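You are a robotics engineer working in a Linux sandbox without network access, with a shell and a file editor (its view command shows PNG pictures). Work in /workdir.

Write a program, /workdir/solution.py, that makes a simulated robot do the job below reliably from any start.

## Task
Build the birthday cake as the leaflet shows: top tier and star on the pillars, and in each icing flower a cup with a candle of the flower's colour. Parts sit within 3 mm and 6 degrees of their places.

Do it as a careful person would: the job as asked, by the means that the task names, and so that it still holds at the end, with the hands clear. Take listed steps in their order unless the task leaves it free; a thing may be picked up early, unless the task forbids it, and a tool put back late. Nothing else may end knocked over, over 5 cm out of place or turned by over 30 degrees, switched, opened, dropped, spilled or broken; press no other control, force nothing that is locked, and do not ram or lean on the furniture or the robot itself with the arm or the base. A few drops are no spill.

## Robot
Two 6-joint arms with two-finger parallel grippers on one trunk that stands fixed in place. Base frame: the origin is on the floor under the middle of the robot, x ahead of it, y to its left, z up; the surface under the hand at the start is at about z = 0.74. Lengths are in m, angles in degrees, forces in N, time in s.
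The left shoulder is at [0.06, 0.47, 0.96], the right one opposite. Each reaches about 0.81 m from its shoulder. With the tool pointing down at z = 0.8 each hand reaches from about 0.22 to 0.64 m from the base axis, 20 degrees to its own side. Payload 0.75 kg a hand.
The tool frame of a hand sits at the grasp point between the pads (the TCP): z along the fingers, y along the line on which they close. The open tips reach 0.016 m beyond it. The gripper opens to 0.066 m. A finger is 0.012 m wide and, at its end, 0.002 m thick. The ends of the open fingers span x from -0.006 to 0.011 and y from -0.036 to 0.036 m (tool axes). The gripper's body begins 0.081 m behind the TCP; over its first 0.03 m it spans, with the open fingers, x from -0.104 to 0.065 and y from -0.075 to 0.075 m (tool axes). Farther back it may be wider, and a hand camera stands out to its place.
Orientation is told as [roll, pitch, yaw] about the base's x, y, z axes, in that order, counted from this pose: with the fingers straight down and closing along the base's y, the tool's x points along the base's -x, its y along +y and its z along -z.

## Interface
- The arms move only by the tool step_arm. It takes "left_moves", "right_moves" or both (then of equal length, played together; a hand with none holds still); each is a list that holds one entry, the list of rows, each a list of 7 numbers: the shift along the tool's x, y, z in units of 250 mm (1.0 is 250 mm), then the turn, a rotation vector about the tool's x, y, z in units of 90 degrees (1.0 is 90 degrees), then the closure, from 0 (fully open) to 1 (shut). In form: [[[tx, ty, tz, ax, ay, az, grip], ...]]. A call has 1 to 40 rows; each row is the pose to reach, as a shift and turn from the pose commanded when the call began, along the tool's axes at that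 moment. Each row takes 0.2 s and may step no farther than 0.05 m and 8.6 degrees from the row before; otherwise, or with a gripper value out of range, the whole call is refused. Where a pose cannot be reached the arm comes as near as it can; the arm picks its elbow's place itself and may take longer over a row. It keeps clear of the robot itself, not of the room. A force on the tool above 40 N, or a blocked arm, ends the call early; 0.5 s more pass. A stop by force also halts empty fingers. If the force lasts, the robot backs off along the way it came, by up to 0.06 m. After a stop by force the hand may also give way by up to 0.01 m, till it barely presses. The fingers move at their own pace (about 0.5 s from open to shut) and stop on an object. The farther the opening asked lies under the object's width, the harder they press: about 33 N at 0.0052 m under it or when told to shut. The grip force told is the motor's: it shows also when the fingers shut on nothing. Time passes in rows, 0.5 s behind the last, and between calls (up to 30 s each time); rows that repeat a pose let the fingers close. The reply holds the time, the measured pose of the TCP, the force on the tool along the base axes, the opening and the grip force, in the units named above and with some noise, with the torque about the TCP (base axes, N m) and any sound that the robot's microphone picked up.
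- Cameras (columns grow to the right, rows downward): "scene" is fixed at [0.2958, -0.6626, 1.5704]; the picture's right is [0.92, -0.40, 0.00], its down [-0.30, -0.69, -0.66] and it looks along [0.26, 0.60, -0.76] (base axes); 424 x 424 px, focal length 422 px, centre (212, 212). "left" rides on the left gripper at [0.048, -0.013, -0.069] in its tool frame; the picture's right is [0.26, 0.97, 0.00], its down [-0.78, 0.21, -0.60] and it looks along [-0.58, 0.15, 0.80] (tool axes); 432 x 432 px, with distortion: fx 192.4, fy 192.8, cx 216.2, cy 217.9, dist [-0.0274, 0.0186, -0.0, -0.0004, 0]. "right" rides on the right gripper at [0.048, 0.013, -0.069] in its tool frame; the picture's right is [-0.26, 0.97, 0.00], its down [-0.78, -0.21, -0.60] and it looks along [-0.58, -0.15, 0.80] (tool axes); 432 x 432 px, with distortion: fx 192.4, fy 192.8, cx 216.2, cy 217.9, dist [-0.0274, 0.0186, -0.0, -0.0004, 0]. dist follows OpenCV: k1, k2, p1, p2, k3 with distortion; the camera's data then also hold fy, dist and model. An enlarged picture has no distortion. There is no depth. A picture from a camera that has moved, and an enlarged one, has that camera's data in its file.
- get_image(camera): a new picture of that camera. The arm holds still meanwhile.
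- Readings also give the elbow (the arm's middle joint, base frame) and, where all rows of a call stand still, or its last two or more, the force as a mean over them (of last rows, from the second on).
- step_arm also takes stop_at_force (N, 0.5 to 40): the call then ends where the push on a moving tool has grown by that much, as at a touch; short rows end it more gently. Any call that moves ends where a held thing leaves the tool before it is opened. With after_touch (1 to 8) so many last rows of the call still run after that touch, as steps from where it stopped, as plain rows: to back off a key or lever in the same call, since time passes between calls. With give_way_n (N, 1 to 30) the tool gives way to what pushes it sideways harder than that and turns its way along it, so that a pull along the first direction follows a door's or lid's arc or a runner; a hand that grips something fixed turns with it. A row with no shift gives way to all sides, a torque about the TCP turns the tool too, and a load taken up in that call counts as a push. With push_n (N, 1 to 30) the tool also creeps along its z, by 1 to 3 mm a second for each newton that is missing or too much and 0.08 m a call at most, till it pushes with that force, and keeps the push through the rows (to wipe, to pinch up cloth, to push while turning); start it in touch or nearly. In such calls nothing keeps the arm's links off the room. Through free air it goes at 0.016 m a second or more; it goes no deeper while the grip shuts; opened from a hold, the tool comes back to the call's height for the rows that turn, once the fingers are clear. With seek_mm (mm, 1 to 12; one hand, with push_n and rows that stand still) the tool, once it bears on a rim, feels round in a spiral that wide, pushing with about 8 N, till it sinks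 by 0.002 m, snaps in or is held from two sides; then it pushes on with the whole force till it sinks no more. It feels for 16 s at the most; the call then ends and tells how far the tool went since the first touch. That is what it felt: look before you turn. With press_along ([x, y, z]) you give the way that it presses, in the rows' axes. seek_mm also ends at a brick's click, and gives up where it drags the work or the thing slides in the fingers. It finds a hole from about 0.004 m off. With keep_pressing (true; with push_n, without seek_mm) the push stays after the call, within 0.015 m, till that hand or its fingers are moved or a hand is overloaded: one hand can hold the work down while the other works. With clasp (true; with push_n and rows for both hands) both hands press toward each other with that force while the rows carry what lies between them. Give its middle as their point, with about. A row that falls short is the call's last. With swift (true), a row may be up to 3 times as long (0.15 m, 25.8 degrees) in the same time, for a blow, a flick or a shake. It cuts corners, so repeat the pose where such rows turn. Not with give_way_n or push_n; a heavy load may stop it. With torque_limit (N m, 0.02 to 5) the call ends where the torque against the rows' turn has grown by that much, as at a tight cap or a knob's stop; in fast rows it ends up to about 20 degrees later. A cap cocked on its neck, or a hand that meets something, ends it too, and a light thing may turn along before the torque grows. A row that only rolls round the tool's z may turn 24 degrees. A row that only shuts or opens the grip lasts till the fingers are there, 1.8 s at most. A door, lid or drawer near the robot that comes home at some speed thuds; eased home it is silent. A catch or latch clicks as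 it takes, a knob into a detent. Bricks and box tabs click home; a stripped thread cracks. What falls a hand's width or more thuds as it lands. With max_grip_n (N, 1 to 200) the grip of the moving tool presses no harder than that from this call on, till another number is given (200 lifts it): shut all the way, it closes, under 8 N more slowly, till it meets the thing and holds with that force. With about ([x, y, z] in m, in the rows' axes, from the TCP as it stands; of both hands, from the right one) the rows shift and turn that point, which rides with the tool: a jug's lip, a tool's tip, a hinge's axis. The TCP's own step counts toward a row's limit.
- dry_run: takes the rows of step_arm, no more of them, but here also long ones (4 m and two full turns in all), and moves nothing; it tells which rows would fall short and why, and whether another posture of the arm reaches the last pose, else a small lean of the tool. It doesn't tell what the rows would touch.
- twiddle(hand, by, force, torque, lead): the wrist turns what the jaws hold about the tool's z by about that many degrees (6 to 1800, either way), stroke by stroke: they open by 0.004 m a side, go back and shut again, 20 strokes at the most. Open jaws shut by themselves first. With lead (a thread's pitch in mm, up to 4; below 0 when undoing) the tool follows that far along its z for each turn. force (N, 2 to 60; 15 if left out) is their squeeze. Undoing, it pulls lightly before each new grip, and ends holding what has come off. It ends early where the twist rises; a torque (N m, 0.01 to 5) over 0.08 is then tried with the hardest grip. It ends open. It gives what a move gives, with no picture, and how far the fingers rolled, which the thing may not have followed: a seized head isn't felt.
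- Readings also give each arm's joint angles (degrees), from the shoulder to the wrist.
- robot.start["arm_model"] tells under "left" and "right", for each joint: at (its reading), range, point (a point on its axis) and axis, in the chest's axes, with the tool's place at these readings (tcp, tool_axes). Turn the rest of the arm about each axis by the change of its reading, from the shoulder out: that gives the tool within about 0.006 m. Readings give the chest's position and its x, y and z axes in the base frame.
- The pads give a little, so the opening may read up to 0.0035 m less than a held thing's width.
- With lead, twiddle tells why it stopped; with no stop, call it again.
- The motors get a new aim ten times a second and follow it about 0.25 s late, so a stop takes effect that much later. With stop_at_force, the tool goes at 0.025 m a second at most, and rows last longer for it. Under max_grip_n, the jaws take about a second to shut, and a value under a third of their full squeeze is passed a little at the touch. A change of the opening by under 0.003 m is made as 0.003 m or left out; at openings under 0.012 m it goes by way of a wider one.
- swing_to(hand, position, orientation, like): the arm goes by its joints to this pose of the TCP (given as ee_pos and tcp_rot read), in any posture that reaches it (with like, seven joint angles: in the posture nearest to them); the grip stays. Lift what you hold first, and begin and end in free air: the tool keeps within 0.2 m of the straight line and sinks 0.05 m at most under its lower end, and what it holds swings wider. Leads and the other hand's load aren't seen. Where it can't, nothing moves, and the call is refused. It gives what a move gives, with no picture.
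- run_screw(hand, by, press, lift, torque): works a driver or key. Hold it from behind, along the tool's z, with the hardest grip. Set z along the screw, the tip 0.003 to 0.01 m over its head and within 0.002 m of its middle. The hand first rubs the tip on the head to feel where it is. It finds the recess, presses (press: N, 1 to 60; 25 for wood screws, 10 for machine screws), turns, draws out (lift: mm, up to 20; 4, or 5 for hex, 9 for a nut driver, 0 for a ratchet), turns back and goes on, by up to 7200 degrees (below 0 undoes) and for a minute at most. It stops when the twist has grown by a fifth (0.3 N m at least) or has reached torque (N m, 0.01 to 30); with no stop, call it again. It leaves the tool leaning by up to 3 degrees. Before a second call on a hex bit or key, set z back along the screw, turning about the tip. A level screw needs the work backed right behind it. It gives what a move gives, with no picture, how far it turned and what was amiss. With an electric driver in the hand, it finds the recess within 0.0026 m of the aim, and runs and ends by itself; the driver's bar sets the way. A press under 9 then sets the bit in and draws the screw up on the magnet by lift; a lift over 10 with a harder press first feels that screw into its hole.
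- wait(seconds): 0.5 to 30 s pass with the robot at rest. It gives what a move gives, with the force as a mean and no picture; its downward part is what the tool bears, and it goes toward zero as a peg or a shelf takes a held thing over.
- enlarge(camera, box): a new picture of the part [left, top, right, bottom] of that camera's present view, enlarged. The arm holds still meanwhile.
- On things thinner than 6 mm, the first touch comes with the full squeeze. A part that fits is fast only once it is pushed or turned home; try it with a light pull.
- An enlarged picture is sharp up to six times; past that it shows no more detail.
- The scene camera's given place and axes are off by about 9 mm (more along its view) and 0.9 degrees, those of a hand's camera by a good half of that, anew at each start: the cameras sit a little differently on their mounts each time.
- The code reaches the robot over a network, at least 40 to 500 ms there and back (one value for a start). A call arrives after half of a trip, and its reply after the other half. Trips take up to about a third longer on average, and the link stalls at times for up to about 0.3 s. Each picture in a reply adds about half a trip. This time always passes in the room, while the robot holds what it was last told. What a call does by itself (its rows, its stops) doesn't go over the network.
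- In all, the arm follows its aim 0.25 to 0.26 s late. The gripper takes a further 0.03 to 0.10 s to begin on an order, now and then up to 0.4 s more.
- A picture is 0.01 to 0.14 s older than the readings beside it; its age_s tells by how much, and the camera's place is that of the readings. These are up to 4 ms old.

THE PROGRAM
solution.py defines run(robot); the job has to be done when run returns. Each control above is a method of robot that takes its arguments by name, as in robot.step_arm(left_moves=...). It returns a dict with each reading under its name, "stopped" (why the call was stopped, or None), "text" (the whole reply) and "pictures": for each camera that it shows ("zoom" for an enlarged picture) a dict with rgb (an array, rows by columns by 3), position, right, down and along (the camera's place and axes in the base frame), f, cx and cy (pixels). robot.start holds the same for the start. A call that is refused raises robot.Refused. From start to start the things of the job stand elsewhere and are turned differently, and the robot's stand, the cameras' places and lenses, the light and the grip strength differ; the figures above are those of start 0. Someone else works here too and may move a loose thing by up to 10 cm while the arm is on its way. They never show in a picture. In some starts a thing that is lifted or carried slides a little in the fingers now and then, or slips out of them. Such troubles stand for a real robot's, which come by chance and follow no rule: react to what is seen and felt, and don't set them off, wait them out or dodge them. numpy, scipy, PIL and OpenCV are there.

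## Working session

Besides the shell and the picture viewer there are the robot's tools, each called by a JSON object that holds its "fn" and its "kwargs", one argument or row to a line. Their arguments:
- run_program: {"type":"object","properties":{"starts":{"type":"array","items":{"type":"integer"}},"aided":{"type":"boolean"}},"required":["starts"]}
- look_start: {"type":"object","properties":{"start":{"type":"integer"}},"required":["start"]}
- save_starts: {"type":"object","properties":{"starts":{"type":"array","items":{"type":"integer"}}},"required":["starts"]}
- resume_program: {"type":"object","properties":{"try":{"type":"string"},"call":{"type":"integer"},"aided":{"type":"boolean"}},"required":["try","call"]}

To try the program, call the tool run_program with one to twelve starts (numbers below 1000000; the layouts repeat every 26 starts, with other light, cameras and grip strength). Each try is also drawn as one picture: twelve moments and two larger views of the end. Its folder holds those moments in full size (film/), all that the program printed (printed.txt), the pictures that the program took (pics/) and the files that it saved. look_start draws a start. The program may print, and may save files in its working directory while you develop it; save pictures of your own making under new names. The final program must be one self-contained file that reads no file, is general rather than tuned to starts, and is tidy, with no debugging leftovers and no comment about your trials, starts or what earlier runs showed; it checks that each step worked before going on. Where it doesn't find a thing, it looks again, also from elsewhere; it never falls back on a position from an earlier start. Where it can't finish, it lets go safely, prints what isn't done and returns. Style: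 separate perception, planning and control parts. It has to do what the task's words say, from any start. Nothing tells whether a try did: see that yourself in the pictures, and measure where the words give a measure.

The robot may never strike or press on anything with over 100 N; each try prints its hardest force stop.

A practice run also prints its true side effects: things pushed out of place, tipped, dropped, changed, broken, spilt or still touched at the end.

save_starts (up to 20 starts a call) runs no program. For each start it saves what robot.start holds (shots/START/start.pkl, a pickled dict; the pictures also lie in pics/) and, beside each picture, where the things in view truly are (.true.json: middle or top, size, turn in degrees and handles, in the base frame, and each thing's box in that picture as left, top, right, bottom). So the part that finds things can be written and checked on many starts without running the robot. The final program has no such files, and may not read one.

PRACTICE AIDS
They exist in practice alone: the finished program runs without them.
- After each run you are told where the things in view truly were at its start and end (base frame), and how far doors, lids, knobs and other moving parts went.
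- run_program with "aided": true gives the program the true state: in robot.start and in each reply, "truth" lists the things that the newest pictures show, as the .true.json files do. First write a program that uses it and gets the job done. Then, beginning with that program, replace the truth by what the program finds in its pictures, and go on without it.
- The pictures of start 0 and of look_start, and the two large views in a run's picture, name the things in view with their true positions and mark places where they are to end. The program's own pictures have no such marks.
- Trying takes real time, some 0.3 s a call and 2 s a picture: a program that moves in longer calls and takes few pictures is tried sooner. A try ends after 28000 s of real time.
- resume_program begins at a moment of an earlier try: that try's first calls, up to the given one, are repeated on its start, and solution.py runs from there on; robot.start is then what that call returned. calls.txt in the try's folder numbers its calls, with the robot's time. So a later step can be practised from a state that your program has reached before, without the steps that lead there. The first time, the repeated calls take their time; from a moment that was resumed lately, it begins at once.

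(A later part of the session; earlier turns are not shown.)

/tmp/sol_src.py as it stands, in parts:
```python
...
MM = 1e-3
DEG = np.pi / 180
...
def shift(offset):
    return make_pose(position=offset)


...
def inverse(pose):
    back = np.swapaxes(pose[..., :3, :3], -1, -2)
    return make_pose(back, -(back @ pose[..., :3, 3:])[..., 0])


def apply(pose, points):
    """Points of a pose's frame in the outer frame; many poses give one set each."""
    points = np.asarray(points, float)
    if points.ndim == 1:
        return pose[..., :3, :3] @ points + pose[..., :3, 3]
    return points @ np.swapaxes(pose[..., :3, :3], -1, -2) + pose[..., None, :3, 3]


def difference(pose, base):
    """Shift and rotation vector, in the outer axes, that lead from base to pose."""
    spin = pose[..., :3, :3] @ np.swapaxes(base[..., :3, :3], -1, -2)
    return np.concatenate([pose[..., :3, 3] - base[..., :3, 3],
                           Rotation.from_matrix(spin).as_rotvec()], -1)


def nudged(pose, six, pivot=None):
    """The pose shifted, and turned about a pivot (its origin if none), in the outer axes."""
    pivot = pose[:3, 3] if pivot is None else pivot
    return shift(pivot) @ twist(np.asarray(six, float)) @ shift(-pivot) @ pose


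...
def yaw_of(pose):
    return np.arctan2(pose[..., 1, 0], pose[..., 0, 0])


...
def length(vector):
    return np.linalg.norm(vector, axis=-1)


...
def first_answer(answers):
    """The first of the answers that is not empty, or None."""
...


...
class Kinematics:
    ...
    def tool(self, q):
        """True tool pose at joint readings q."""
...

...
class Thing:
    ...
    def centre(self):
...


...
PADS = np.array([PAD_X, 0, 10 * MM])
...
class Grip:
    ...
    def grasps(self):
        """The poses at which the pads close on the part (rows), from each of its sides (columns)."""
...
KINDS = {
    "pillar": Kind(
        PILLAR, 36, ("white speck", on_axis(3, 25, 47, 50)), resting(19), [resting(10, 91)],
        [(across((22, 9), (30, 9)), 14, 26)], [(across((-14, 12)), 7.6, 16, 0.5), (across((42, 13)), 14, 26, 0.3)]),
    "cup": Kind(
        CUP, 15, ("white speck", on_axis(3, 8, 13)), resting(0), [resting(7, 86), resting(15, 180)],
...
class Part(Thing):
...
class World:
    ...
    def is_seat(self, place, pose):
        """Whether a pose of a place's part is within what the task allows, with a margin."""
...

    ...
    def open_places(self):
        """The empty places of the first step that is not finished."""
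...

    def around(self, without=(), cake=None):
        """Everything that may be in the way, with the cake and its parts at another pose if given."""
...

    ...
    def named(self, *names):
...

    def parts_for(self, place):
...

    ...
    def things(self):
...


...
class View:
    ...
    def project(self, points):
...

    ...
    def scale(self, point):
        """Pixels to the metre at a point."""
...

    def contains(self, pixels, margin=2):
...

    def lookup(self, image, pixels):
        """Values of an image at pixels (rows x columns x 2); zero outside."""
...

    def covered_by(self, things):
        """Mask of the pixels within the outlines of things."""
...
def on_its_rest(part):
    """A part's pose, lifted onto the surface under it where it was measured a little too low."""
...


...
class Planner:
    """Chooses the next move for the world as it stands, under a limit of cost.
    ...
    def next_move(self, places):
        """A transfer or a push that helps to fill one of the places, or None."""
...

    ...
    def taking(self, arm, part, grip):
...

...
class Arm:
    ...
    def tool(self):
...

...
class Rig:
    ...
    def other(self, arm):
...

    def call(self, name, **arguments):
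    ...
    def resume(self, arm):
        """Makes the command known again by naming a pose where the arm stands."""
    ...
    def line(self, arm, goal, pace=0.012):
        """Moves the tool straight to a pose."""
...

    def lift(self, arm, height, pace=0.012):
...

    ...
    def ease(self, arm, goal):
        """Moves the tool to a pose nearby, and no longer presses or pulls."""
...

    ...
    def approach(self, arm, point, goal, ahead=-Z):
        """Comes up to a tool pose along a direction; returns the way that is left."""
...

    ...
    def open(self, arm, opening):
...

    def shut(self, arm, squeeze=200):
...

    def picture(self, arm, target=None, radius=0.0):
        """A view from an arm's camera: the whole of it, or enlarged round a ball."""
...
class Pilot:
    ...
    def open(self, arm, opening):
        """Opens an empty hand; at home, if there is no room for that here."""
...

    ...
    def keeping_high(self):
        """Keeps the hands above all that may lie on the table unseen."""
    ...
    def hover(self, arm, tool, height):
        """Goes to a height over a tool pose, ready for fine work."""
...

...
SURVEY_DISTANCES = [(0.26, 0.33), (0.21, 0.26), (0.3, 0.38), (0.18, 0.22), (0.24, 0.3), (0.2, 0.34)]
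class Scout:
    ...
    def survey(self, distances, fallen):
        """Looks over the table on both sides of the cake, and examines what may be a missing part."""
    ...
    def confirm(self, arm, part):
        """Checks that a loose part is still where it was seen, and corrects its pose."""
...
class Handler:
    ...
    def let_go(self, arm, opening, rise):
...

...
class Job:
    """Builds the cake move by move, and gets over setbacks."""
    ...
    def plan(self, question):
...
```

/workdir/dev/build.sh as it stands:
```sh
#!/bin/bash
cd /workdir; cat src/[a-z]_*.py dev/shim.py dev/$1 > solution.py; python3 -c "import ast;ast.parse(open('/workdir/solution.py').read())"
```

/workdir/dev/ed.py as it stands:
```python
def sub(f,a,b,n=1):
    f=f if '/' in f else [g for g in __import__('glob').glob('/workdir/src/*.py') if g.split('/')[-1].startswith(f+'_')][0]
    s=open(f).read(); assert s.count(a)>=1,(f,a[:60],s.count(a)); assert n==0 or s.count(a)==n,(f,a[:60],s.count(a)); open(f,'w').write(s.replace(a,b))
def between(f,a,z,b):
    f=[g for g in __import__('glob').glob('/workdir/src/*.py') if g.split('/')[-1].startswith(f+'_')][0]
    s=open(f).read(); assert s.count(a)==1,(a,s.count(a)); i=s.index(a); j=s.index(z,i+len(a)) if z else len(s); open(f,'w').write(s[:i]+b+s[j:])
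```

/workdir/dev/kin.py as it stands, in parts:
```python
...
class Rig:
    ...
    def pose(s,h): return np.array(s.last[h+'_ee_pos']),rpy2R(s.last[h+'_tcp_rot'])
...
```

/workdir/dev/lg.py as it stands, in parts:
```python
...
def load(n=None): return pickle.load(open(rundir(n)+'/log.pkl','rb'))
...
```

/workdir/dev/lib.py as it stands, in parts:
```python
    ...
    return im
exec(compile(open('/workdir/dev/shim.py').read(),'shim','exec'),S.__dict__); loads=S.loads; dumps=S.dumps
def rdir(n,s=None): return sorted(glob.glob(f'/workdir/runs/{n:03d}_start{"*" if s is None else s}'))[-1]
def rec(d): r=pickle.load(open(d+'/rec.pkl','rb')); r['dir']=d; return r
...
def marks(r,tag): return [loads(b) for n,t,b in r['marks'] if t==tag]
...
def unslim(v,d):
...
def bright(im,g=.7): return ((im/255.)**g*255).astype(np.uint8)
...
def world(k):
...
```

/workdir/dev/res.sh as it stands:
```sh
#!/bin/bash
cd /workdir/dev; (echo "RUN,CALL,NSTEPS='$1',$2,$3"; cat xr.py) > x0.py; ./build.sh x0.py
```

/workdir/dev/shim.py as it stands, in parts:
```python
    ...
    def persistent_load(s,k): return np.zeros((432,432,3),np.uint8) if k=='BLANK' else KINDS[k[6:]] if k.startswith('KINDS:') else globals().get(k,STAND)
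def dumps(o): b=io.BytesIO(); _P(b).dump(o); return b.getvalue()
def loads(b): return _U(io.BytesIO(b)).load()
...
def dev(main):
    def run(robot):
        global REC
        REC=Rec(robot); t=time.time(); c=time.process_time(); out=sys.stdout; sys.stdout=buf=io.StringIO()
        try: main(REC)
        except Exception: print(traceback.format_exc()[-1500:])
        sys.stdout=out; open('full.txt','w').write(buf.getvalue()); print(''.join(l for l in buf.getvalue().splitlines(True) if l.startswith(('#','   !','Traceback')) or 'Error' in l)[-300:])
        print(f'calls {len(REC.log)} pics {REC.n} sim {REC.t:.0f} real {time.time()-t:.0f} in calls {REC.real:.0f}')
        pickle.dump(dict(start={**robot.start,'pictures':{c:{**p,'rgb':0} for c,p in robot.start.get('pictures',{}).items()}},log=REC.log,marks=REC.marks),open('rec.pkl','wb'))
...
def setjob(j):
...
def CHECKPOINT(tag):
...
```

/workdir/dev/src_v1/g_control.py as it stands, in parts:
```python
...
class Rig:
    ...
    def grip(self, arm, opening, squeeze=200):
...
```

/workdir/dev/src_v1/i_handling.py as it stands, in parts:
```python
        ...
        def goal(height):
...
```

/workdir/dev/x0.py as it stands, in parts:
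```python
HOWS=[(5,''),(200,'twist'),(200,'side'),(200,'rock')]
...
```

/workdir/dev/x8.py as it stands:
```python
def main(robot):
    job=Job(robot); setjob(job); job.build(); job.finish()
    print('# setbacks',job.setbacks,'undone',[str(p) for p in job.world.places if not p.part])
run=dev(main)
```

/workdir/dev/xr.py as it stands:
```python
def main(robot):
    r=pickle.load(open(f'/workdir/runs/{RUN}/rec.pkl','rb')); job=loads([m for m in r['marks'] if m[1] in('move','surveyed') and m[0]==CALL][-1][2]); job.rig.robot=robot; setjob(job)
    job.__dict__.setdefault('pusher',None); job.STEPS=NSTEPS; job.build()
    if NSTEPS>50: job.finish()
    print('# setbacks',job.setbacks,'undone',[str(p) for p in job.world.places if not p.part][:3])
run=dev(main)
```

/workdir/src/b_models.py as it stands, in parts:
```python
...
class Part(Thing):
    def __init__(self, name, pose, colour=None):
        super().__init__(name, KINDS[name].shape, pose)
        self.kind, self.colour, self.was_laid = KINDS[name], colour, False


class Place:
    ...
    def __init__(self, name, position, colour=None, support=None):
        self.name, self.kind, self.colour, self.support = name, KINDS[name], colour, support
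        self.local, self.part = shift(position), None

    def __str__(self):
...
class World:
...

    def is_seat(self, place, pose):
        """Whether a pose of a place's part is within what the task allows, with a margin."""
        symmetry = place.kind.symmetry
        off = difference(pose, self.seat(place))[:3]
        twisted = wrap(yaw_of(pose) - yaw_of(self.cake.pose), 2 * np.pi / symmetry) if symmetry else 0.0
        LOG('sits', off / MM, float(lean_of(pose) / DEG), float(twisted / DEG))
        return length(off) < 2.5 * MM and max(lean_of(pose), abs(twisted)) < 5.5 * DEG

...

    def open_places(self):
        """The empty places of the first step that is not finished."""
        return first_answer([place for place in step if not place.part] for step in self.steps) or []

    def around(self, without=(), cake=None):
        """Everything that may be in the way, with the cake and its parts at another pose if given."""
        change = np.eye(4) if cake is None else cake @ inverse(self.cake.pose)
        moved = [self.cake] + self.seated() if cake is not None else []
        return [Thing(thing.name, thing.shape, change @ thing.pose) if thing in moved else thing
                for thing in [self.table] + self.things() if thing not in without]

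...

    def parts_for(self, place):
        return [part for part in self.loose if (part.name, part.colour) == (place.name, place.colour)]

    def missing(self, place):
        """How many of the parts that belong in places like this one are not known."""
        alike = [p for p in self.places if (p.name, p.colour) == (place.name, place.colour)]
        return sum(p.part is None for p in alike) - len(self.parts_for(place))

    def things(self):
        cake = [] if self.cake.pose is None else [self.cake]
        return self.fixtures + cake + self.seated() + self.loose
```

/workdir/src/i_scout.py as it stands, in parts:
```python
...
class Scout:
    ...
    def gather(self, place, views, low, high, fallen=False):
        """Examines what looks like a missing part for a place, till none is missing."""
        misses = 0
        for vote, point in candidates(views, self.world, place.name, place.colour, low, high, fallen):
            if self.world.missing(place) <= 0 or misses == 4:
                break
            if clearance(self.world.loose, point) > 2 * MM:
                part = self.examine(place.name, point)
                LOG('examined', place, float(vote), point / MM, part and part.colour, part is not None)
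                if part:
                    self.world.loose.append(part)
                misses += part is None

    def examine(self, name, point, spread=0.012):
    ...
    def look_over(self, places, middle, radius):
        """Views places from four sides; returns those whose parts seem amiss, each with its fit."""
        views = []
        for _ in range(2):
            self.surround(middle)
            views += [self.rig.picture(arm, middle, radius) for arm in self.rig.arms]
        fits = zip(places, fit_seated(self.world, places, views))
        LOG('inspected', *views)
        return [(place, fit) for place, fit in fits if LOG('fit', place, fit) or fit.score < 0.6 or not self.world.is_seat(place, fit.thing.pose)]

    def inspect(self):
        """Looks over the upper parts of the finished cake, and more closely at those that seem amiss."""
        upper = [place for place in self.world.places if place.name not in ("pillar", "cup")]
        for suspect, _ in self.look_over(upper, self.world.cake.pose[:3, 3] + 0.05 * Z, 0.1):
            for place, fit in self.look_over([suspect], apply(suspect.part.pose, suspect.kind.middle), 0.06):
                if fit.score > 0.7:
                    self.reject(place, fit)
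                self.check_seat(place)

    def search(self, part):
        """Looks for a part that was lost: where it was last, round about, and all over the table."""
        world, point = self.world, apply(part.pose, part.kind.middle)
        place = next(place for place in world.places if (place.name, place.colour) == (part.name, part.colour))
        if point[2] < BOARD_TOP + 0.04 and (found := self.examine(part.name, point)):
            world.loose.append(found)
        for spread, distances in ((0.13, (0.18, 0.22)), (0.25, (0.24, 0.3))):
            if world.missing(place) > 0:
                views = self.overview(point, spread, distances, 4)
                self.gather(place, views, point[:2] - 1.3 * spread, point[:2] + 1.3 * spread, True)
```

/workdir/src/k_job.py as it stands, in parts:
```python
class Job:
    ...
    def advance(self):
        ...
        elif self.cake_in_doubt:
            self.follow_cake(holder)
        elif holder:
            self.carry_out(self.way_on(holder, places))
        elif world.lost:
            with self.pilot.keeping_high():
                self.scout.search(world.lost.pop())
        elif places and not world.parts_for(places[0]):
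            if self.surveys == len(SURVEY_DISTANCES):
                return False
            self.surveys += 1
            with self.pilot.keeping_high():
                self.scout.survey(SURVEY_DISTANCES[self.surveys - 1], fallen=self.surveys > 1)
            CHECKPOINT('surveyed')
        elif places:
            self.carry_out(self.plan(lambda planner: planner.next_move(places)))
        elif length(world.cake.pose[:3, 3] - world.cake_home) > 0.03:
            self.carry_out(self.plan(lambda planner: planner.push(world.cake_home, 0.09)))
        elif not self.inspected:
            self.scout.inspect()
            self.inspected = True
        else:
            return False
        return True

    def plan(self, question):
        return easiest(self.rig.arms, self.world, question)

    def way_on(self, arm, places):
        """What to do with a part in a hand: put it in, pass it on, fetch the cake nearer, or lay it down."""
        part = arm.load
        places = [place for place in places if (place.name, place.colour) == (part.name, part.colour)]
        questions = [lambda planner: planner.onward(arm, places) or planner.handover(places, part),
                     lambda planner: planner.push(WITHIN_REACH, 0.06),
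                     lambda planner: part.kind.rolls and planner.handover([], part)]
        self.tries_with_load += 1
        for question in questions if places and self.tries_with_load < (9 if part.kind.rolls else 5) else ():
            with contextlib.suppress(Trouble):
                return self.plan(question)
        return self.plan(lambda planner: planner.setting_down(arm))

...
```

```bash
cd /workdir/dev; cat > t66.py <<'EOF'
from lib import *
ims=[];lab=[]
for run,s in ((33,49),(33,51),(33,50),(30,42)):
    d=rdir(run,s); r=rec(d); job=marks(r,'surveyed')[0]; w=job.world
    B=[b for b in w.named('board') if b.pose[1,3]>0][0]
    print(s,'board',B.pose[:2,3],round(yaw_of(B.pose)/DEG),[(p.name[:3],(apply(inverse(B.pose),p.pose[:3,3])[:2]/MM).round().tolist()) for p in w.loose if p.name=='cup' and p.centre[2]>.755])
    V=[unslim(v,d) for t,v,th in marks(r,'view') if t=='overview'][:5]
    g=np.stack(np.meshgrid(np.arange(-.12,.12,.0004),np.arange(.15,-.15,-.0004),0),-1)[:,:,0]; P=apply(B.pose,g.reshape(-1,3))
    best=max(V,key=lambda v:(v.contains(v.project(P[::97]))&~v.covered_by(v.occluders)[tuple(np.clip(v.project(P[::97]),0,431).astype(int).T[::-1])]).sum()*v.scale(B.pose[:3,3])**.3)
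    ims.append(bright(best.lookup(best.rgb,best.project(P).reshape(g.shape[:2]+(2,))),.8)); lab.append(str(s))
cv2.imwrite('/workdir/pics/o.png',np.hstack([cv2.resize(i,None,fx=.7,fy=.7,interpolation=cv2.INTER_AREA) for i in ims])[...,::-1])
r=rec(rdir(33,51)); H={}
for i,l in enumerate(r['log']):
    for t in l.get('reply',{}).get('truth',[]) or []:
        if 'cup' in t['name'] and .815<t['centre'][2]<.823: H.setdefault(tuple(np.round(t['centre'][:2],2)),[]).append(t['yaw'])
for k,v in H.items(): print(k,v[::6][:14])
EOF
python3 t66.py 2>&1 | cut -c1-250
```

```text
49 board [0.538 0.285] 94 [('cup', [-3.0, 54.0])]
51 board [0.449 0.251] 90 [('cup', [65.0, 35.0]), ('cup', [-0.0, 100.0])]
50 board [0.448 0.246] 89 [('cup', [-169.0, 46.0]), ('cup', [-65.0, 100.0])]
42 board [0.438 0.202] 90 [('cup', [-1.0, 34.0])]
(np.float64(0.41), np.float64(-0.01)) [25.0, 25.0, 25.0, 25.0, 25.0, 25.0, 25.0, 25.0, 25.0, 25.0, 25.0, 25.0, 25.0, 25.0]
(np.float64(0.36), np.float64(-0.06)) [100.0, 99.0, 99.0, 99.0, 99.0, 99.0, 99.0, 99.0, 99.0, 99.0, 99.0, 99.0, 99.0, 99.0]
(np.float64(0.44), np.float64(-0.14)) [5.0, 5.0, 5.0, 5.0, 5.0, 5.0, 5.0, 5.0, 5.0, 5.0, 5.0, 5.0, 5.0, 5.0]
(np.float64(0.49), np.float64(-0.09)) [98.0, 98.0, 98.0, 98.0, 98.0, 98.0, 98.0, 98.0, 98.0, 98.0, 98.0, 98.0, 98.0, 98.0]
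```

View /workdir/pics/o.png

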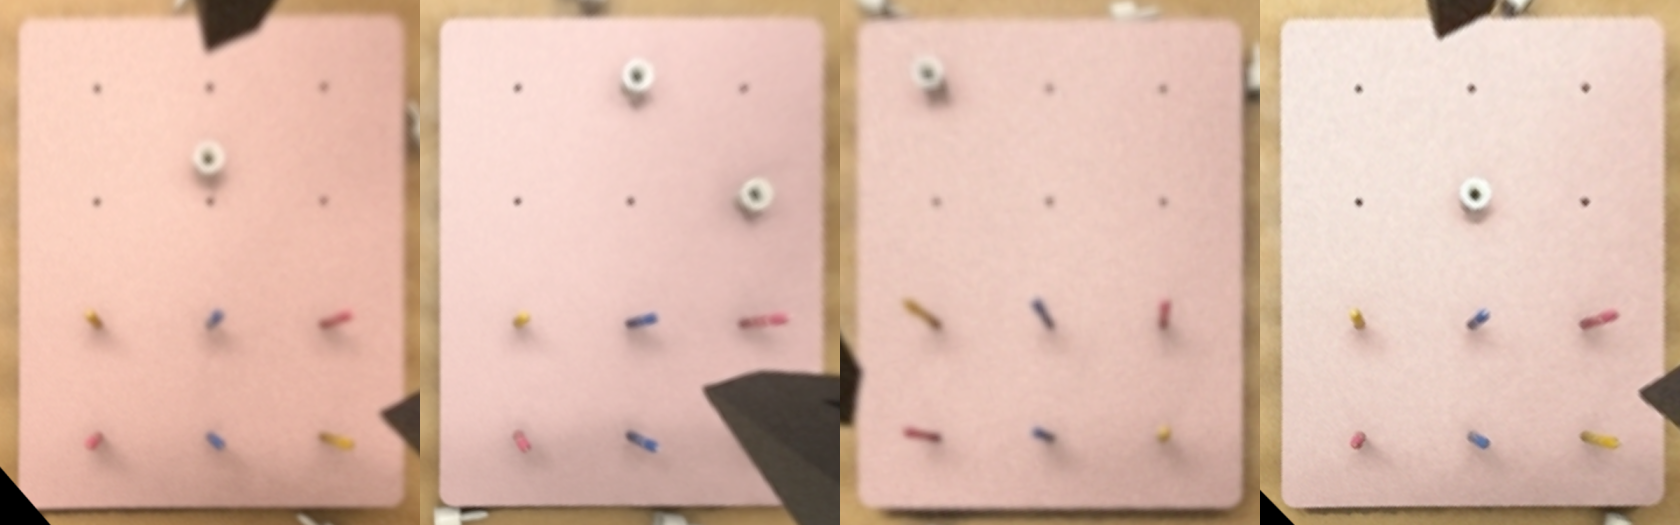

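```bash
cd /workdir/dev; python3 - <<'EOF'
from lib import *
import json
for f in glob.glob('/workdir/shots/23/pics/*scene*.true.json')+glob.glob('/workdir/shots/23/*scene*.true.json'):
    T=json.load(open(f)); T=T if isinstance(T,list) else T.get('things',T); print([(t['centre'] if 'centre' in t else t) for t in T if 'cup' in t['name']])
EOF
cat > x12.py <<'EOF'
def main(robot):
    r=pickle.load(open(f'/workdir/runs/033_start49/rec.pkl','rb')); job=loads([m for m in r['marks'] if m[1]=='move' and m[0]==368][-1][2]); job.rig.robot=robot; setjob(job)
    rig,w=job.rig,job.world; places=w.open_places(); tr=job.plan(lambda p:p.next_move(places)); arm,part,grip=tr.arm,tr.part,tr.grip
    def cup():
        rig.picture(arm); t=min((t for t in robot.truth if 'cup' in t['name']),key=lambda t:length(t['centre']-part.centre)); return t['centre'],t['tilt'],t['yaw']
    def F(): return next(l['reply']['left_force'] for l in robot.log[::-1] if 'left_force' in l['reply'])
    rig.open(arm,grip.opening)
    for how in HOWS:
      try:
        job.pilot.hover(arm,on_its_rest(part)@tr.grasp,part.kind.rise); job.scout.confirm(arm,part); goal=part.pose@tr.grasp
        rig.approach(arm,PADS,goal); f0=F(); rig.shut(arm,how[0]); print('\n#',how,(difference(arm.tool,goal)[:3]/MM).round(1),arm.opening,cup()); start=arm.tool; c=part.centre
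        for k in range(how[2]):
            s=(-1)**k; up=(arm.tool-start)[2,3]+(2*MM if arm.held_down<6*MM else 0)
            six=np.r_[0,0,up,0,0,0]+{'':np.zeros(6),'twist':np.r_[0,0,0,0,0,s*25*DEG],'side':np.r_[[X,Y,-X,-Y][k%4]*2*MM,0,0,0],'rock':np.r_[0,0,0,[X,Y,-X,-Y][k%4]*4*DEG]}[how[1]]
            rig.line(arm,nudged(start,six,c))
            if k%3==2: print('#  ',(difference(arm.tool,start)[:3]/MM).round(1),round(arm.held_down/MM,1),arm.opening,cup())
            if (arm.tool-start)[2,3]>18*MM: print('#OUT?',cup()); break
        rig.ease(arm,goal)
      except Trouble as e: print('#',e); rig.resume(arm)
      rig.open(arm,grip.opening); rig.lift(arm,part.kind.rise); print('# after',cup())
run=dev(main)
EOF
(echo "HOWS=[(200,'twist',21),(200,'rock',21)]"; cat x12.py) > x0.py; sed -i "s/\[-300:\])/[-200:])/" shim.py; ./build.sh x0.py
```

```text
[[0.685, 0.367, 0.747], [0.437, 0.407, 0.747], [0.366, 0.263, 0.747], [0.479, 0.282, 0.76]]
```

{"fn": "resume_program", "kwargs": {
  "try": "033_start49",
  "call": 368,
  "aided": true
}}

```text
start 49: the program ran to its end; ended at 586 s after 33 calls; force stops 0; side effects: none; picture: runs/036_start49/film.png
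truly, at the start (base frame, m): iced birthday cake middle [0.537, 0.003, 0.781], turned -150.0 degrees; spiked pillar middle [0.463, -0.226, 0.789], turned -89.0 degrees; spiked pillar middle [0.523, -0.225, 0.789], turned -89.0 degrees; spiked pillar middle [0.463, -0.281, 0.789], turned -89.0 degrees; spiked pillar middle [0.523, -0.28, 0.789], turned -89.0 degrees; separator plate middle [0.638, -0.253, 0.774], turned -89.0 degrees; small top tier middle [0.52, -0.357, 0.784], turned -89.0 degrees; gold star topper middle [0.67, -0.353, 0.774], turned -89.0 degrees; pink striped candle middle [0.562, 0.356, 0.773], turned -85.0 degrees; candle cup middle [0.685, 0.367, 0.747], turned 163.0 degrees; blue striped candle middle [0.633, 0.296, 0.773], turned -85.0 degrees; candle cup middle [0.437, 0.407, 0.747], turned 107.0 degrees; yellow striped candle middle [0.573, 0.226, 0.773], turned -85.0 degrees; candle cup middle [0.366, 0.263, 0.747], turned -130.0 degrees; pink striped candle middle [0.638, 0.232, 0.773], turned -85.0 degrees; candle cup middle [0.479, 0.281, 0.76], turned -95.0 degrees
truly, at the end (base frame, m): iced birthday cake middle [0.537, 0.004, 0.781], turned -150.0 degrees; spiked pillar middle [0.547, 0.039, 0.832], turned 51.0 degrees; spiked pillar middle [0.573, -0.006, 0.832], turned 51.0 degrees; spiked pillar middle [0.527, -0.032, 0.832], turned 118.0 degrees; spiked pillar middle [0.502, 0.013, 0.832], turned 89.0 degrees; separator plate middle [0.638, -0.253, 0.774], turned -89.0 degrees; small top tier middle [0.519, -0.357, 0.784], turned -89.0 degrees; gold star topper middle [0.669, -0.353, 0.774], turned -89.0 degrees; candle cup middle [0.587, 0.478, 0.747], turned -124.0 degrees; blue striped candle middle [0.62, 0.293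, 0.773], turned -90.0 degrees; candle cup middle [0.436, 0.413, 0.747], turned 91.0 degrees; yellow striped candle middle [0.554, 0.23, 0.773], turned -106.0 degrees; candle cup middle [0.366, 0.263, 0.747], turned -130.0 degrees; pink striped candle middle [0.619, 0.228, 0.773], turned -95.0 degrees; candle cup middle [0.473, 0.294, 0.76], turned -161.0 degrees; blue striped candle middle [0.555, 0.295, 0.773], turned -89.0 degrees
t hand): the held thing left the tool; the commanded pose is now the measured one
# after ([0.473, 0.294, 0.76], 4, -159.0)
# a cup is no longer where it was
# after ([0.473, 0.294, 0.76], 5, -161.0)

calls 33 pics 7 sim 586 real 33 in calls 31
```

```bash
cd /workdir; grep "^#\|Error\|Trace" runs/036_start49/full.txt | cut -c1-200
```

```text
# (200, 'twist', 21) [-1.   0.8 -4.9] 0.0134 ([0.479, 0.281, 0.761], 1, -125.0)
#   [-1.6  1.2 -0.4] 0.7 0.0134 ([0.479, 0.281, 0.761], 3, -157.0)
#   [-2.  -3.2 -1. ] 2.7 0.0134 ([0.477, 0.283, 0.761], 2, -166.0)
# the arm was stopped: stopped in row 7 (left hand): the held thing left the tool; the commanded pose is now the measured one
# after ([0.473, 0.294, 0.76], 4, -159.0)
# a cup is no longer where it was
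# after ([0.473, 0.294, 0.76], 5, -161.0)
```

```bash
cd /workdir/dev; cat > x0.py <<'EOF'
def main(robot):
    r=pickle.load(open(f'/workdir/runs/033_start49/rec.pkl','rb')); job=loads([m for m in r['marks'] if m[1]=='move' and m[0]==368][-1][2]); job.rig.robot=robot; setjob(job)
    rig,w=job.rig,job.world; places=w.open_places(); tr=job.plan(lambda p:p.next_move(places)); arm,part,grip=tr.arm,tr.part,tr.grip
    def cup():
        rig.picture(arm); t=min((t for t in robot.truth if 'cup' in t['name']),key=lambda t:length(t['centre']-part.centre)); return t['centre'],t['tilt'],t['yaw'],[(c['centre'][2],c['tilt']) for c in robot.truth if 'striped' in c['name']]
    def F(): return next(l['reply']['left_force'] for l in robot.log[::-1] if 'left_force' in l['reply'])
    rig.open(arm,grip.opening)
    try:
        job.pilot.hover(arm,on_its_rest(part)@tr.grasp,part.kind.rise); job.scout.confirm(arm,part); goal=shift(-2*MM*Z)@part.pose@tr.grasp
        rig.approach(arm,PADS,goal); rig.shut(arm); print('\n#',(difference(arm.tool,goal)[:3]/MM).round(1),arm.opening,F(),cup()); start=arm.tool
        for k in range(12):
            up=(arm.tool-start)[2,3]+3*MM
            if up<14*MM: rig.line(arm,shift(up*Z)@start)
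            if k>1: rig.call('wait',seconds=20)
            print('#  ',(difference(arm.tool,start)[:3]/MM).round(1),round(arm.held_down/MM,1),arm.opening,F(),cup())
        rig.ease(arm,start)
    except Trouble as e: print('#',e); rig.resume(arm)
    rig.open(arm,grip.opening); rig.lift(arm,part.kind.rise); print('# after',cup())
run=dev(main)
EOF
./build.sh x0.py
```

```text
(no output)
```

{"fn": "resume_program", "kwargs": {
  "try": "033_start49",
  "call": 368,
  "aided": true
}}

```text
start 49: the program ran to its end; ended at 776 s after 43 calls; force stops 0; side effects: none; picture: runs/037_start49/film.png
truly, at the start (base frame, m): iced birthday cake middle [0.537, 0.003, 0.781], turned -150.0 degrees; spiked pillar middle [0.463, -0.226, 0.789], turned -89.0 degrees; spiked pillar middle [0.523, -0.225, 0.789], turned -89.0 degrees; spiked pillar middle [0.463, -0.281, 0.789], turned -89.0 degrees; spiked pillar middle [0.523, -0.28, 0.789], turned -89.0 degrees; separator plate middle [0.638, -0.253, 0.774], turned -89.0 degrees; small top tier middle [0.52, -0.357, 0.784], turned -89.0 degrees; gold star topper middle [0.67, -0.353, 0.774], turned -89.0 degrees; pink striped candle middle [0.562, 0.356, 0.773], turned -85.0 degrees; candle cup middle [0.685, 0.367, 0.747], turned 163.0 degrees; blue striped candle middle [0.633, 0.296, 0.773], turned -85.0 degrees; candle cup middle [0.437, 0.407, 0.747], turned 107.0 degrees; yellow striped candle middle [0.573, 0.226, 0.773], turned -85.0 degrees; candle cup middle [0.366, 0.263, 0.747], turned -130.0 degrees; pink striped candle middle [0.638, 0.232, 0.773], turned -85.0 degrees; candle cup middle [0.479, 0.281, 0.76], turned -95.0 degrees
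truly, at the end (base frame, m): iced birthday cake middle [0.537, 0.004, 0.781], turned -150.0 degrees; spiked pillar middle [0.547, 0.039, 0.832], turned 51.0 degrees; spiked pillar middle [0.573, -0.006, 0.832], turned 51.0 degrees; spiked pillar middle [0.527, -0.032, 0.832], turned 118.0 degrees; spiked pillar middle [0.502, 0.013, 0.832], turned 89.0 degrees; separator plate middle [0.638, -0.253, 0.774], turned -89.0 degrees; small top tier middle [0.519, -0.357, 0.784], turned -89.0 degrees; gold star topper middle [0.669, -0.353, 0.774], turned -89.0 degrees; candle cup middle [0.587, 0.478, 0.747], turned -124.0 degrees; pink striped candle middle [0.578, 0.349, 0.773], turned -67.0 degrees; candle cup middle [0.688, 0.367, 0.747], turned 176.0 degrees; blue striped candle middle [0.65, 0.295, 0.773], turned -78.0 degrees; candle cup middle [0.437, 0.407, 0.747], turned 107.0 degrees; yellow striped candle middle [0.597, 0.22, 0.773], turned -67.0 degrees; candle cup middle [0.366, 0.263, 0.747], turned -130.0 degrees; pink striped candle middle [0.66, 0.231, 0.773], turned -86.0 degrees
 arm was stopped: stopped in row 1 (left hand): the held thing left the tool; the commanded pose is now the measured one
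# after ([0.498, 0.27, 0.761], 4, -96.0, [(0.773, 0), (0.773, 5), (0.773, 0)])

calls 43 pics 15 sim 776 real 73 in calls 71
```

```bash
cd /workdir; grep "^#\|Error\|Trace" runs/037_start49/full.txt | cut -c1-200
```

```text
# [-1.  -0.8 -3.6] 0.0131 [-3.3, 4.3, 0.7] ([0.48, 0.279, 0.76], 2, -95.0, [(0.773, 0), (0.773, 0), (0.773, 0), (0.773, 0)])
#   [-0.2 -0.3 -0.1] 3.6 0.0131 [9.6, -5.1, -11.6] ([0.48, 0.28, 0.761], 6, -98.0, [(0.773, 0), (0.773, 0), (0.773, 0), (0.773, 0)])
#   [-1.4  1.8  1.1] 4.6 0.0134 [16.6, -9.6, -4.3] ([0.477, 0.282, 0.761], 2, -98.0, [(0.773, 0), (0.773, 0), (0.773, 0), (0.773, 0)])
#   [ 3.7 -4.2 13.1] 0.0 0.0 [6.3, -3.0, -5.1] ([0.498, 0.27, 0.761], 4, -96.0, [(0.773, 0), (0.773, 5), (0.773, 0), (0.773, 0)])
#   [ 5.4 -4.8 16.9] 0.0 0.0 [4.6, -2.3, -3.2] ([0.498, 0.27, 0.761], 4, -96.0, [(0.773, 0), (0.773, 5), (0.773, 0), (0.773, 0)])
#   [ 6.  -5.1 19.2] 0.0 0.0 [2.7, -1.0, -2.3] ([0.498, 0.27, 0.761], 4, -96.0, [(0.773, 0), (0.773, 5), (0.773, 0), (0.773, 0)])
#   [ 6.6 -5.3 20.6] 0.0 0.0 [1.5, -0.5, -2.5] ([0.498, 0.27, 0.761], 4, -96.0, [(0.773, 0), (0.773, 5), (0.773, 0), (0.773, 0)])
#   [ 6.8 -5.4 21.4] 0.0 0.0 [1.9, -0.7, -0.7] ([0.498, 0.27, 0.761], 4, -96.0, [(0.773, 0), (0.773, 5), (0.773, 0), (0.773, 0)])
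#   [ 7.  -5.4 22. ] 0.0 0.0 [0.8, -0.2, -0.7] ([0.498, 0.27, 0.761], 4, -96.0, [(0.773, 0), (0.773, 5), (0.773, 0), (0.773, 0)])
#   [ 7.1 -5.4 22.3] 0.0 0.0 [0.5, -0.1, -1.8] ([0.498, 0.27, 0.761], 4, -96.0, [(0.773, 0), (0.773, 5), (0.773, 0), (0.773, 0)])
#   [ 7.2 -5.5 22.5] 0.0 0.0 [0.0, -0.1, 0.4] ([0.498, 0.27, 0.761], 4, -96.0, [(0.773, 0), (0.773, 5), (0.773, 0), (0.773, 0)])
#   [ 7.3 -5.5 22.9] 0.0 0.0 [0.3, -1.1, 0.5] ([0.498, 0.27, 0.761], 4, -96.0, [(0.773, 0), (0.773, 5), (0.773, 0), (0.773, 0)])
#   [ 7.3 -5.5 23. ] 0.0 0.0 [-0.8, -0.1, -0.6] ([0.498, 0.27, 0.761], 4, -96.0, [(0.773, 0), (0.773, 5), (0.773, 0), (0.773, 0)])
# the arm was stopped: stopped in row 1 (left hand): the held thing left the tool; the commanded pose is now the measured one
# after ([0.498, 0.27, 0.761], 4, -96.0, [(0.773, 0), (0.773, 5), (0.773, 0)])
```

```bash
cd /workdir/dev; cat > x0.py <<'EOF'
def main(robot):
    r=pickle.load(open(f'/workdir/runs/033_start49/rec.pkl','rb')); job=loads([m for m in r['marks'] if m[1]=='move' and m[0]==368][-1][2]); job.rig.robot=robot; setjob(job)
    rig,w=job.rig,job.world; places=w.open_places(); tr=job.plan(lambda p:p.next_move(places)); arm,part,grip=tr.arm,tr.part,tr.grip
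    S=Planner(rig.arms,w,5).taking(arm,part,grip); ya=S.paths[...,0,:3,1]; i=S.best(9,10*(1-np.abs(ya[...,0]))); grasp=grip.grasps[i]
    def cup():
        rig.picture(arm); t=min((t for t in robot.truth if 'cup' in t['name']),key=lambda t:length(t['centre']-part.centre)); return t['centre'],t['tilt'],[(c['centre'],c['tilt']) for c in robot.truth if 'yellow striped' in c['name']][:1]
    rig.open(arm,grip.opening)
    try:
        job.pilot.hover(arm,on_its_rest(part)@grasp,part.kind.rise); job.scout.confirm(arm,part); goal=part.pose@grasp
        rig.approach(arm,PADS,goal); rig.shut(arm); print('\n#',goal[:3,1],(difference(arm.tool,goal)[:3]/MM).round(1),arm.opening,cup()); start=arm.tool; c=part.pose[:3,3]; axis=np.cross(Z,start[:3,1]); up=0
        for k in range(14):
            rig.line(arm,nudged(start,np.r_[0,0,up+2*MM,axis*(-1)**k*12*DEG],c)); up=(apply(arm.tool@inverse(start),c)-c)[2]
            print('#  ',round(up/MM,1),round(arm.held_down/MM,1),arm.opening,cup())
            if up>18*MM: break
    except Trouble as e: print('#',e); rig.resume(arm)
    rig.open(arm,grip.opening); rig.lift(arm,part.kind.rise); print('# after',cup())
run=dev(main)
EOF
./build.sh x0.py
```

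```text
(no output)
```

{"fn": "resume_program", "kwargs": {
  "try": "033_start49",
  "call": 368,
  "aided": true
}}

```text
start 49: the program ran to its end; ended at 574 s after 28 calls; force stops 0; side effects: none; picture: runs/038_start49/film.png
truly, at the start (base frame, m): iced birthday cake middle [0.537, 0.003, 0.781], turned -150.0 degrees; spiked pillar middle [0.463, -0.226, 0.789], turned -89.0 degrees; spiked pillar middle [0.523, -0.225, 0.789], turned -89.0 degrees; spiked pillar middle [0.463, -0.281, 0.789], turned -89.0 degrees; spiked pillar middle [0.523, -0.28, 0.789], turned -89.0 degrees; separator plate middle [0.638, -0.253, 0.774], turned -89.0 degrees; small top tier middle [0.52, -0.357, 0.784], turned -89.0 degrees; gold star topper middle [0.67, -0.353, 0.774], turned -89.0 degrees; pink striped candle middle [0.562, 0.356, 0.773], turned -85.0 degrees; candle cup middle [0.685, 0.367, 0.747], turned 163.0 degrees; blue striped candle middle [0.633, 0.296, 0.773], turned -85.0 degrees; candle cup middle [0.437, 0.407, 0.747], turned 107.0 degrees; yellow striped candle middle [0.573, 0.226, 0.773], turned -85.0 degrees; candle cup middle [0.366, 0.263, 0.747], turned -130.0 degrees; pink striped candle middle [0.638, 0.232, 0.773], turned -85.0 degrees; candle cup middle [0.479, 0.281, 0.76], turned -95.0 degrees
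truly, at the end (base frame, m): iced birthday cake middle [0.537, 0.004, 0.781], turned -150.0 degrees; spiked pillar middle [0.547, 0.039, 0.832], turned 51.0 degrees; spiked pillar middle [0.573, -0.006, 0.832], turned 51.0 degrees; spiked pillar middle [0.527, -0.032, 0.832], turned 118.0 degrees; spiked pillar middle [0.502, 0.013, 0.832], turned 89.0 degrees; separator plate middle [0.638, -0.253, 0.774], turned -89.0 degrees; small top tier middle [0.519, -0.357, 0.784], turned -89.0 degrees; gold star topper middle [0.669, -0.353, 0.774], turned -89.0 degrees; candle cup middle [0.587, 0.478, 0.747], turned -124.0 degrees; pink striped candle middle [0.569, 0.351, 0.773], turned -87.0 degrees; candle cup middle [0.685, 0.367, 0.747], turned 163.0 degrees; blue striped candle middle [0.635, 0.288, 0.773], turned -89.0 degrees; candle cup middle [0.437, 0.407, 0.747], turned 107.0 degrees; yellow striped candle middle [0.571, 0.222, 0.773], turned -89.0 degrees; candle cup middle [0.366, 0.263, 0.747], turned -130.0 degrees; pink striped candle middle [0.636, 0.223, 0.773], turned -90.0 degrees
d one']
# the arm was stopped: stopped in row 4 (left hand): the held thing left the tool; the commanded pose is now the measured one
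# after ([0.366, 0.263, 0.747], 86, [([0.571, 0.222, 0.773], 0)])

calls 28 pics 8 sim 574 real 22 in calls 20
```

```bash
cd /workdir; grep "^#\|Error\|Trace" runs/038_start49/full.txt | cut -c1-200
```

```text
# [1.   0.01 0.01] [ 0.6  0.1 -0.1] 0.0144 ([0.479, 0.281, 0.76], 1, [([0.573, 0.226, 0.773], 0)])
#   0.4 1.2 0.015 ([0.48, 0.281, 0.76], 2, [([0.574, 0.226, 0.773], 0)])
#   0.6 1.8 0.0147 ([0.478, 0.281, 0.759], 3, [([0.572, 0.226, 0.773], 0)])
#   2.1 0.4 0.0144 ([0.479, 0.28, 0.76], 2, [([0.572, 0.223, 0.773], 0)])
#   1.6 2.3 0.0144 ([0.477, 0.282, 0.759], 0, [([0.57, 0.224, 0.773], 0)])
#   4.0 -0.8 0.0144 ([0.48, 0.28, 0.759], 0, [([0.571, 0.22, 0.773], 0)])
# the arm was stopped: stopped in row 4 (left hand): the held thing left the tool; the commanded pose is now the measured one
# after ([0.366, 0.263, 0.747], 86, [([0.571, 0.222, 0.773], 0)])
```

```bash
cd /workdir/dev; cat > e10.py <<'EOF'
from ed import *
sub('b','''        self.kind, self.colour, self.was_laid = KINDS[name], colour, False
''','''        self.kind, self.colour, self.was_laid = KINDS[name], colour, False
        self.snags = 0    # how often it would not come out of its hole
''')
sub('b','''        self.local, self.part = shift(position), None
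''','''        self.local, self.part, self.given_up = shift(position), None, False

    def takes(self, other):
        """Whether a part, or the part of another place, is of the sort that belongs here."""
        return (other.name, other.colour) == (self.name, self.colour)
''')
between('b','''    def open_places(self):''','''    def around(self''','''    def give_up(self, place):
        """Leaves a place empty for good, and those that rest on it."""
        place.given_up = True
        for above in self.places:
            if above.support is place or (place.name, above.name) == ("pillar", "plate"):
                self.give_up(above)

    def open_places(self):
        """The places to be filled in the first step that has any."""
        return first_answer([place for place in step if not (place.part or place.given_up)]
                            for step in self.steps) or []

''')
between('b','''    def parts_for(self, place):''','''    def things(self):''','''    def parts_for(self, place):
        """The loose parts that belong in a place, but for those that are stuck fast."""
        return [part for part in self.loose if place.takes(part) and part.snags < 3]

    def missing(self, place):
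        """How many of the parts that belong in places like this one are not known."""
        empty = [other for other in self.places if not other.part]
        return sum(map(place.takes, empty)) - sum(map(place.takes, self.loose))

''')
sub('j','''            self.world.loose.append(part)
            self.let_go(arm, grip.opening, part.kind.rise)
''','''            part.snags += 1
            self.world.loose.append(part)
            self.let_go(arm, grip.opening, part.kind.rise)
''')
between('k','''            if self.surveys == len(SURVEY_DISTANCES):''','''        elif places:
''','''            self.supply(places[0])
''')
sub('k','''    def plan(self, question):''','''    def supply(self, place):
        """Looks over the table for a part for a place, each time from elsewhere; in the end, gives the place up."""
        if self.surveys == len(SURVEY_DISTANCES) or self.world.missing(place) <= 0:
            return self.world.give_up(place)
        self.surveys += 1
        with self.pilot.keeping_high():
            self.scout.survey(SURVEY_DISTANCES[self.surveys - 1], fallen=self.surveys > 1)
        CHECKPOINT('surveyed')

    def plan(self, question):''')
sub('k','if (place.name, place.colour) == (part.name, part.colour)]','if place.takes(part)]')
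sub('i','if (place.name, place.colour) == (part.name, part.colour))','if place.takes(part))')
sub('i','for place in self.world.places if place.name not in ("pillar", "cup")]','for place in self.world.places if place.part and place.name not in ("pillar", "cup")]')
sub('/workdir/dev/shim.py','def dumps(o):','Place.given_up=False; Part.snags=0; Job.pusher=None\ndef dumps(o):')
EOF
python3 e10.py; grep -n "PUSH" ../runs/033_start48/full.txt | cut -c1-100; ./res.sh 033_start48 1194 100
```

```text
141:@605 605 PUSH left -38.6 -46.0 0.0;
143:@633 633 PUSH right -46.0 38.6 0.0;
161:@724 724 PUSH left -38.3 -32.1 0.0;
278:@1194 1194 PUSH right 84.6 30.8 0.0;
280:@1229 1229 PUSH right 28.2 10.3 0.0;
```

{"fn": "resume_program", "kwargs": {
  "try": "033_start48",
  "call": 1194,
  "aided": true
}}

```text
start 48: the program ran to its end; ended at 1794 s after 84 calls; force stops 0; side effects: none; picture: runs/039_start48/film.png
truly, at the start (base frame, m): iced birthday cake middle [0.521, 0.017, 0.781], turned 95.0 degrees; spiked pillar middle [0.392, -0.219, 0.789], turned -97.0 degrees; spiked pillar middle [0.452, -0.227, 0.789], turned -97.0 degrees; spiked pillar middle [0.385, -0.274, 0.789], turned -97.0 degrees; spiked pillar middle [0.445, -0.281, 0.789], turned -97.0 degrees; separator plate middle [0.562, -0.27, 0.774], turned -97.0 degrees; small top tier middle [0.431, -0.357, 0.784], turned -97.0 degrees; gold star topper middle [0.58, -0.373, 0.774], turned -97.0 degrees; candle cup middle [0.299, 0.282, 0.755], turned -14.0 degrees; pink striped candle middle [0.53, 0.365, 0.773], turned -90.0 degrees; candle cup middle [0.323, 0.216, 0.747], turned 105.0 degrees; blue striped candle middle [0.595, 0.3, 0.773], turned -90.0 degrees; candle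 cup middle [0.328, 0.432, 0.747], turned -145.0 degrees; yellow striped candle middle [0.53, 0.235, 0.773], turned -90.0 degrees; candle cup middle [0.66, 0.204, 0.747], turned -162.0 degrees; pink striped candle middle [0.595, 0.235, 0.773], turned -90.0 degrees
truly, at the end (base frame, m): iced birthday cake middle [0.518, 0.014, 0.781], turned 98.0 degrees; spiked pillar middle [0.488, 0.036, 0.832], turned 69.0 degrees; spiked pillar middle [0.547, -0.008, 0.832], turned -24.0 degrees; spiked pillar middle [0.495, -0.015, 0.832], turned 54.0 degrees; separator plate middle [0.518, 0.014, 0.886], turned -82.0 degrees; small top tier middle [0.517, 0.014, 0.9], turned 43.0 degrees; gold star topper middle [0.516, 0.013, 0.938], turned 100.0 degrees; candle cup middle [0.579, -0.011, 0.821], turned 135.0 degrees; pink striped candle middle [0.508, 0.079, 0.855], turned -113.0 degrees; candle cup middle [0.466, -0.026, 0.821], turned -82.0 degrees; blue striped candle middle [0.579, -0.011, 0.855], turned -112.0 degrees; candle cup middle [0.508, 0.079, 0.821], turned -20.0 degrees; yellow striped candle middle [0.569, 0.054, 0.855], turned -95.0 degrees; candle cup middle [0.569, 0.055, 0.821], turned -7.0 degrees; pink striped candle middle [0.527, -0.051, 0.855], turned -139.0 degrees; candle cup middle [0.457, 0.038, 0.821], turned 8.0 degrees
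# setbacks 2 undone []

calls 84 pics 10 sim 1794 real 142 in calls 109
```

```bash
cd /workdir; cat runs/039_start48/full.txt | cut -c1-520; python3 dev/verdict.py 39
```

```text
@0 0 PUSH right 84.6 30.8 0.0;
d: 0.8 2.0 10.6; 0 d: 1.4 0.0 4.8; 0 d: 0.7 -1.3 2.0; 0 d: 0.8 0.0 -0.3; 0 s: -0.5 1.3 0.8; 4.27 0.44 s: -0.1 0.4 1.2; 13.27 0 s: 0.1 -0.3 1.1; 19.73 0 s: 0.3 -0.9 0.9; 26.00 0 s: 0.2 -0.4 0.2; 32.67 0 s: 0.0 -0.0 -0.6; 38.30 0 s: 0.1 -0.3 -0.9; 45.20 0 s: 0.1 -0.2 -0.2; 50.35 0 s: 0.2 -0.6 -0.1; 57.47 0 s: 0.1 -0.3 0.2; 63.25 0 s: -0.2 0.6 0.4; 69.65 0 s: -0.4 1.1 0.2; 75.40 0 s: -0.0 0.0 -0.0; 81.46 0 s: 0.2 -0.6 -0.1; 87.80 0 s: 0.2 -0.4 -0.0; 89.19 0.39 37 cake 0.41 [0.84/103] -0.4 -5.7 0.4 / 0.0 0.0 -2.5;
@37 37 PUSH right 28.2 10.3 0.0;
d: -0.8 -0.1 6.3; 0 d: 0.3 0.8 3.2; 0 d: 0.7 1.7 2.1; 0.53 d: 0.7 0.7 -0.4; 0 s: -0.7 1.9 1.4; 3.66 1.24 s: 0.0 -0.1 1.7; 11.08 0 s: -0.1 0.2 1.9; 18.70 0 s: -0.1 0.4 1.4; 24.26 0 s: -0.1 0.2 -0.2; 30.41 0 61 cake 0.42 [0.88/103] -0.1 -2.2 0.0 / -0.0 0.0 -0.3;
72 fit plate [0.92/748]
72 sits -0.3 -0.2 -0.2; 0.09234 -0.11
72 fit tier [0.88/740]
72 sits -2.5 -0.0 -0.0; 0.09677 0
72 fit star [0.83/650]
72 sits -1.7 -0.7 0.2; 4.42 2.43
72 fit pink candle [0.86/238]
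72 sits -0.2 -0.5 -0.4; 0.46 0
72 fit pink candle [0.89/363]
72 sits -0.5 -0.3 -0.4; 0.30 0
72 fit blue candle [0.84/342]
72 sits 0.3 -0.5 -0.1; 0.14 0
72 fit blue candle [0.91/437]
72 sits -1.1 -0.5 -0.2; 0.35 0
72 fit yellow candle [0.89/440]
72 sits -0.3 0.5 -0.3; 0.09975 0
72 fit yellow candle [0.90/387]
72 sits -0.8 -0.2 -0.5; 0.20 0
82 fit tier [0.89/745]
82 sits -1.6 -0.5 0.4; 0.26 0
The cake is built.
# setbacks 2 undone []
48 pil 0.6/0 0.9/0 0.4/0 0.4/0; cup 0.9/0 ? 0.6/0 ? 0.3/0 1.1/0; pla 0.0/0/0; tie 1.0/0; sta 2.2/4/2; can 0.9/0 0.4/0 ? 0.3/0 ? 1.2/0; cake [108.  32.] -3
```

```bash
cd /workdir/dev; python3 - <<'EOF'
from ed import *
sub('b','def is_seat(self, place, pose):','def is_seat(self, place, pose, reach=2.5 * MM):')
sub('b','return length(off) < 2.5 * MM and','return length(off) < reach and')
sub('i','not self.world.is_seat(place, fit.thing.pose)]','not self.world.is_seat(place, fit.thing.pose, 4 * MM)]')
EOF
./build.sh x8.py
```

```text
(no output)
```

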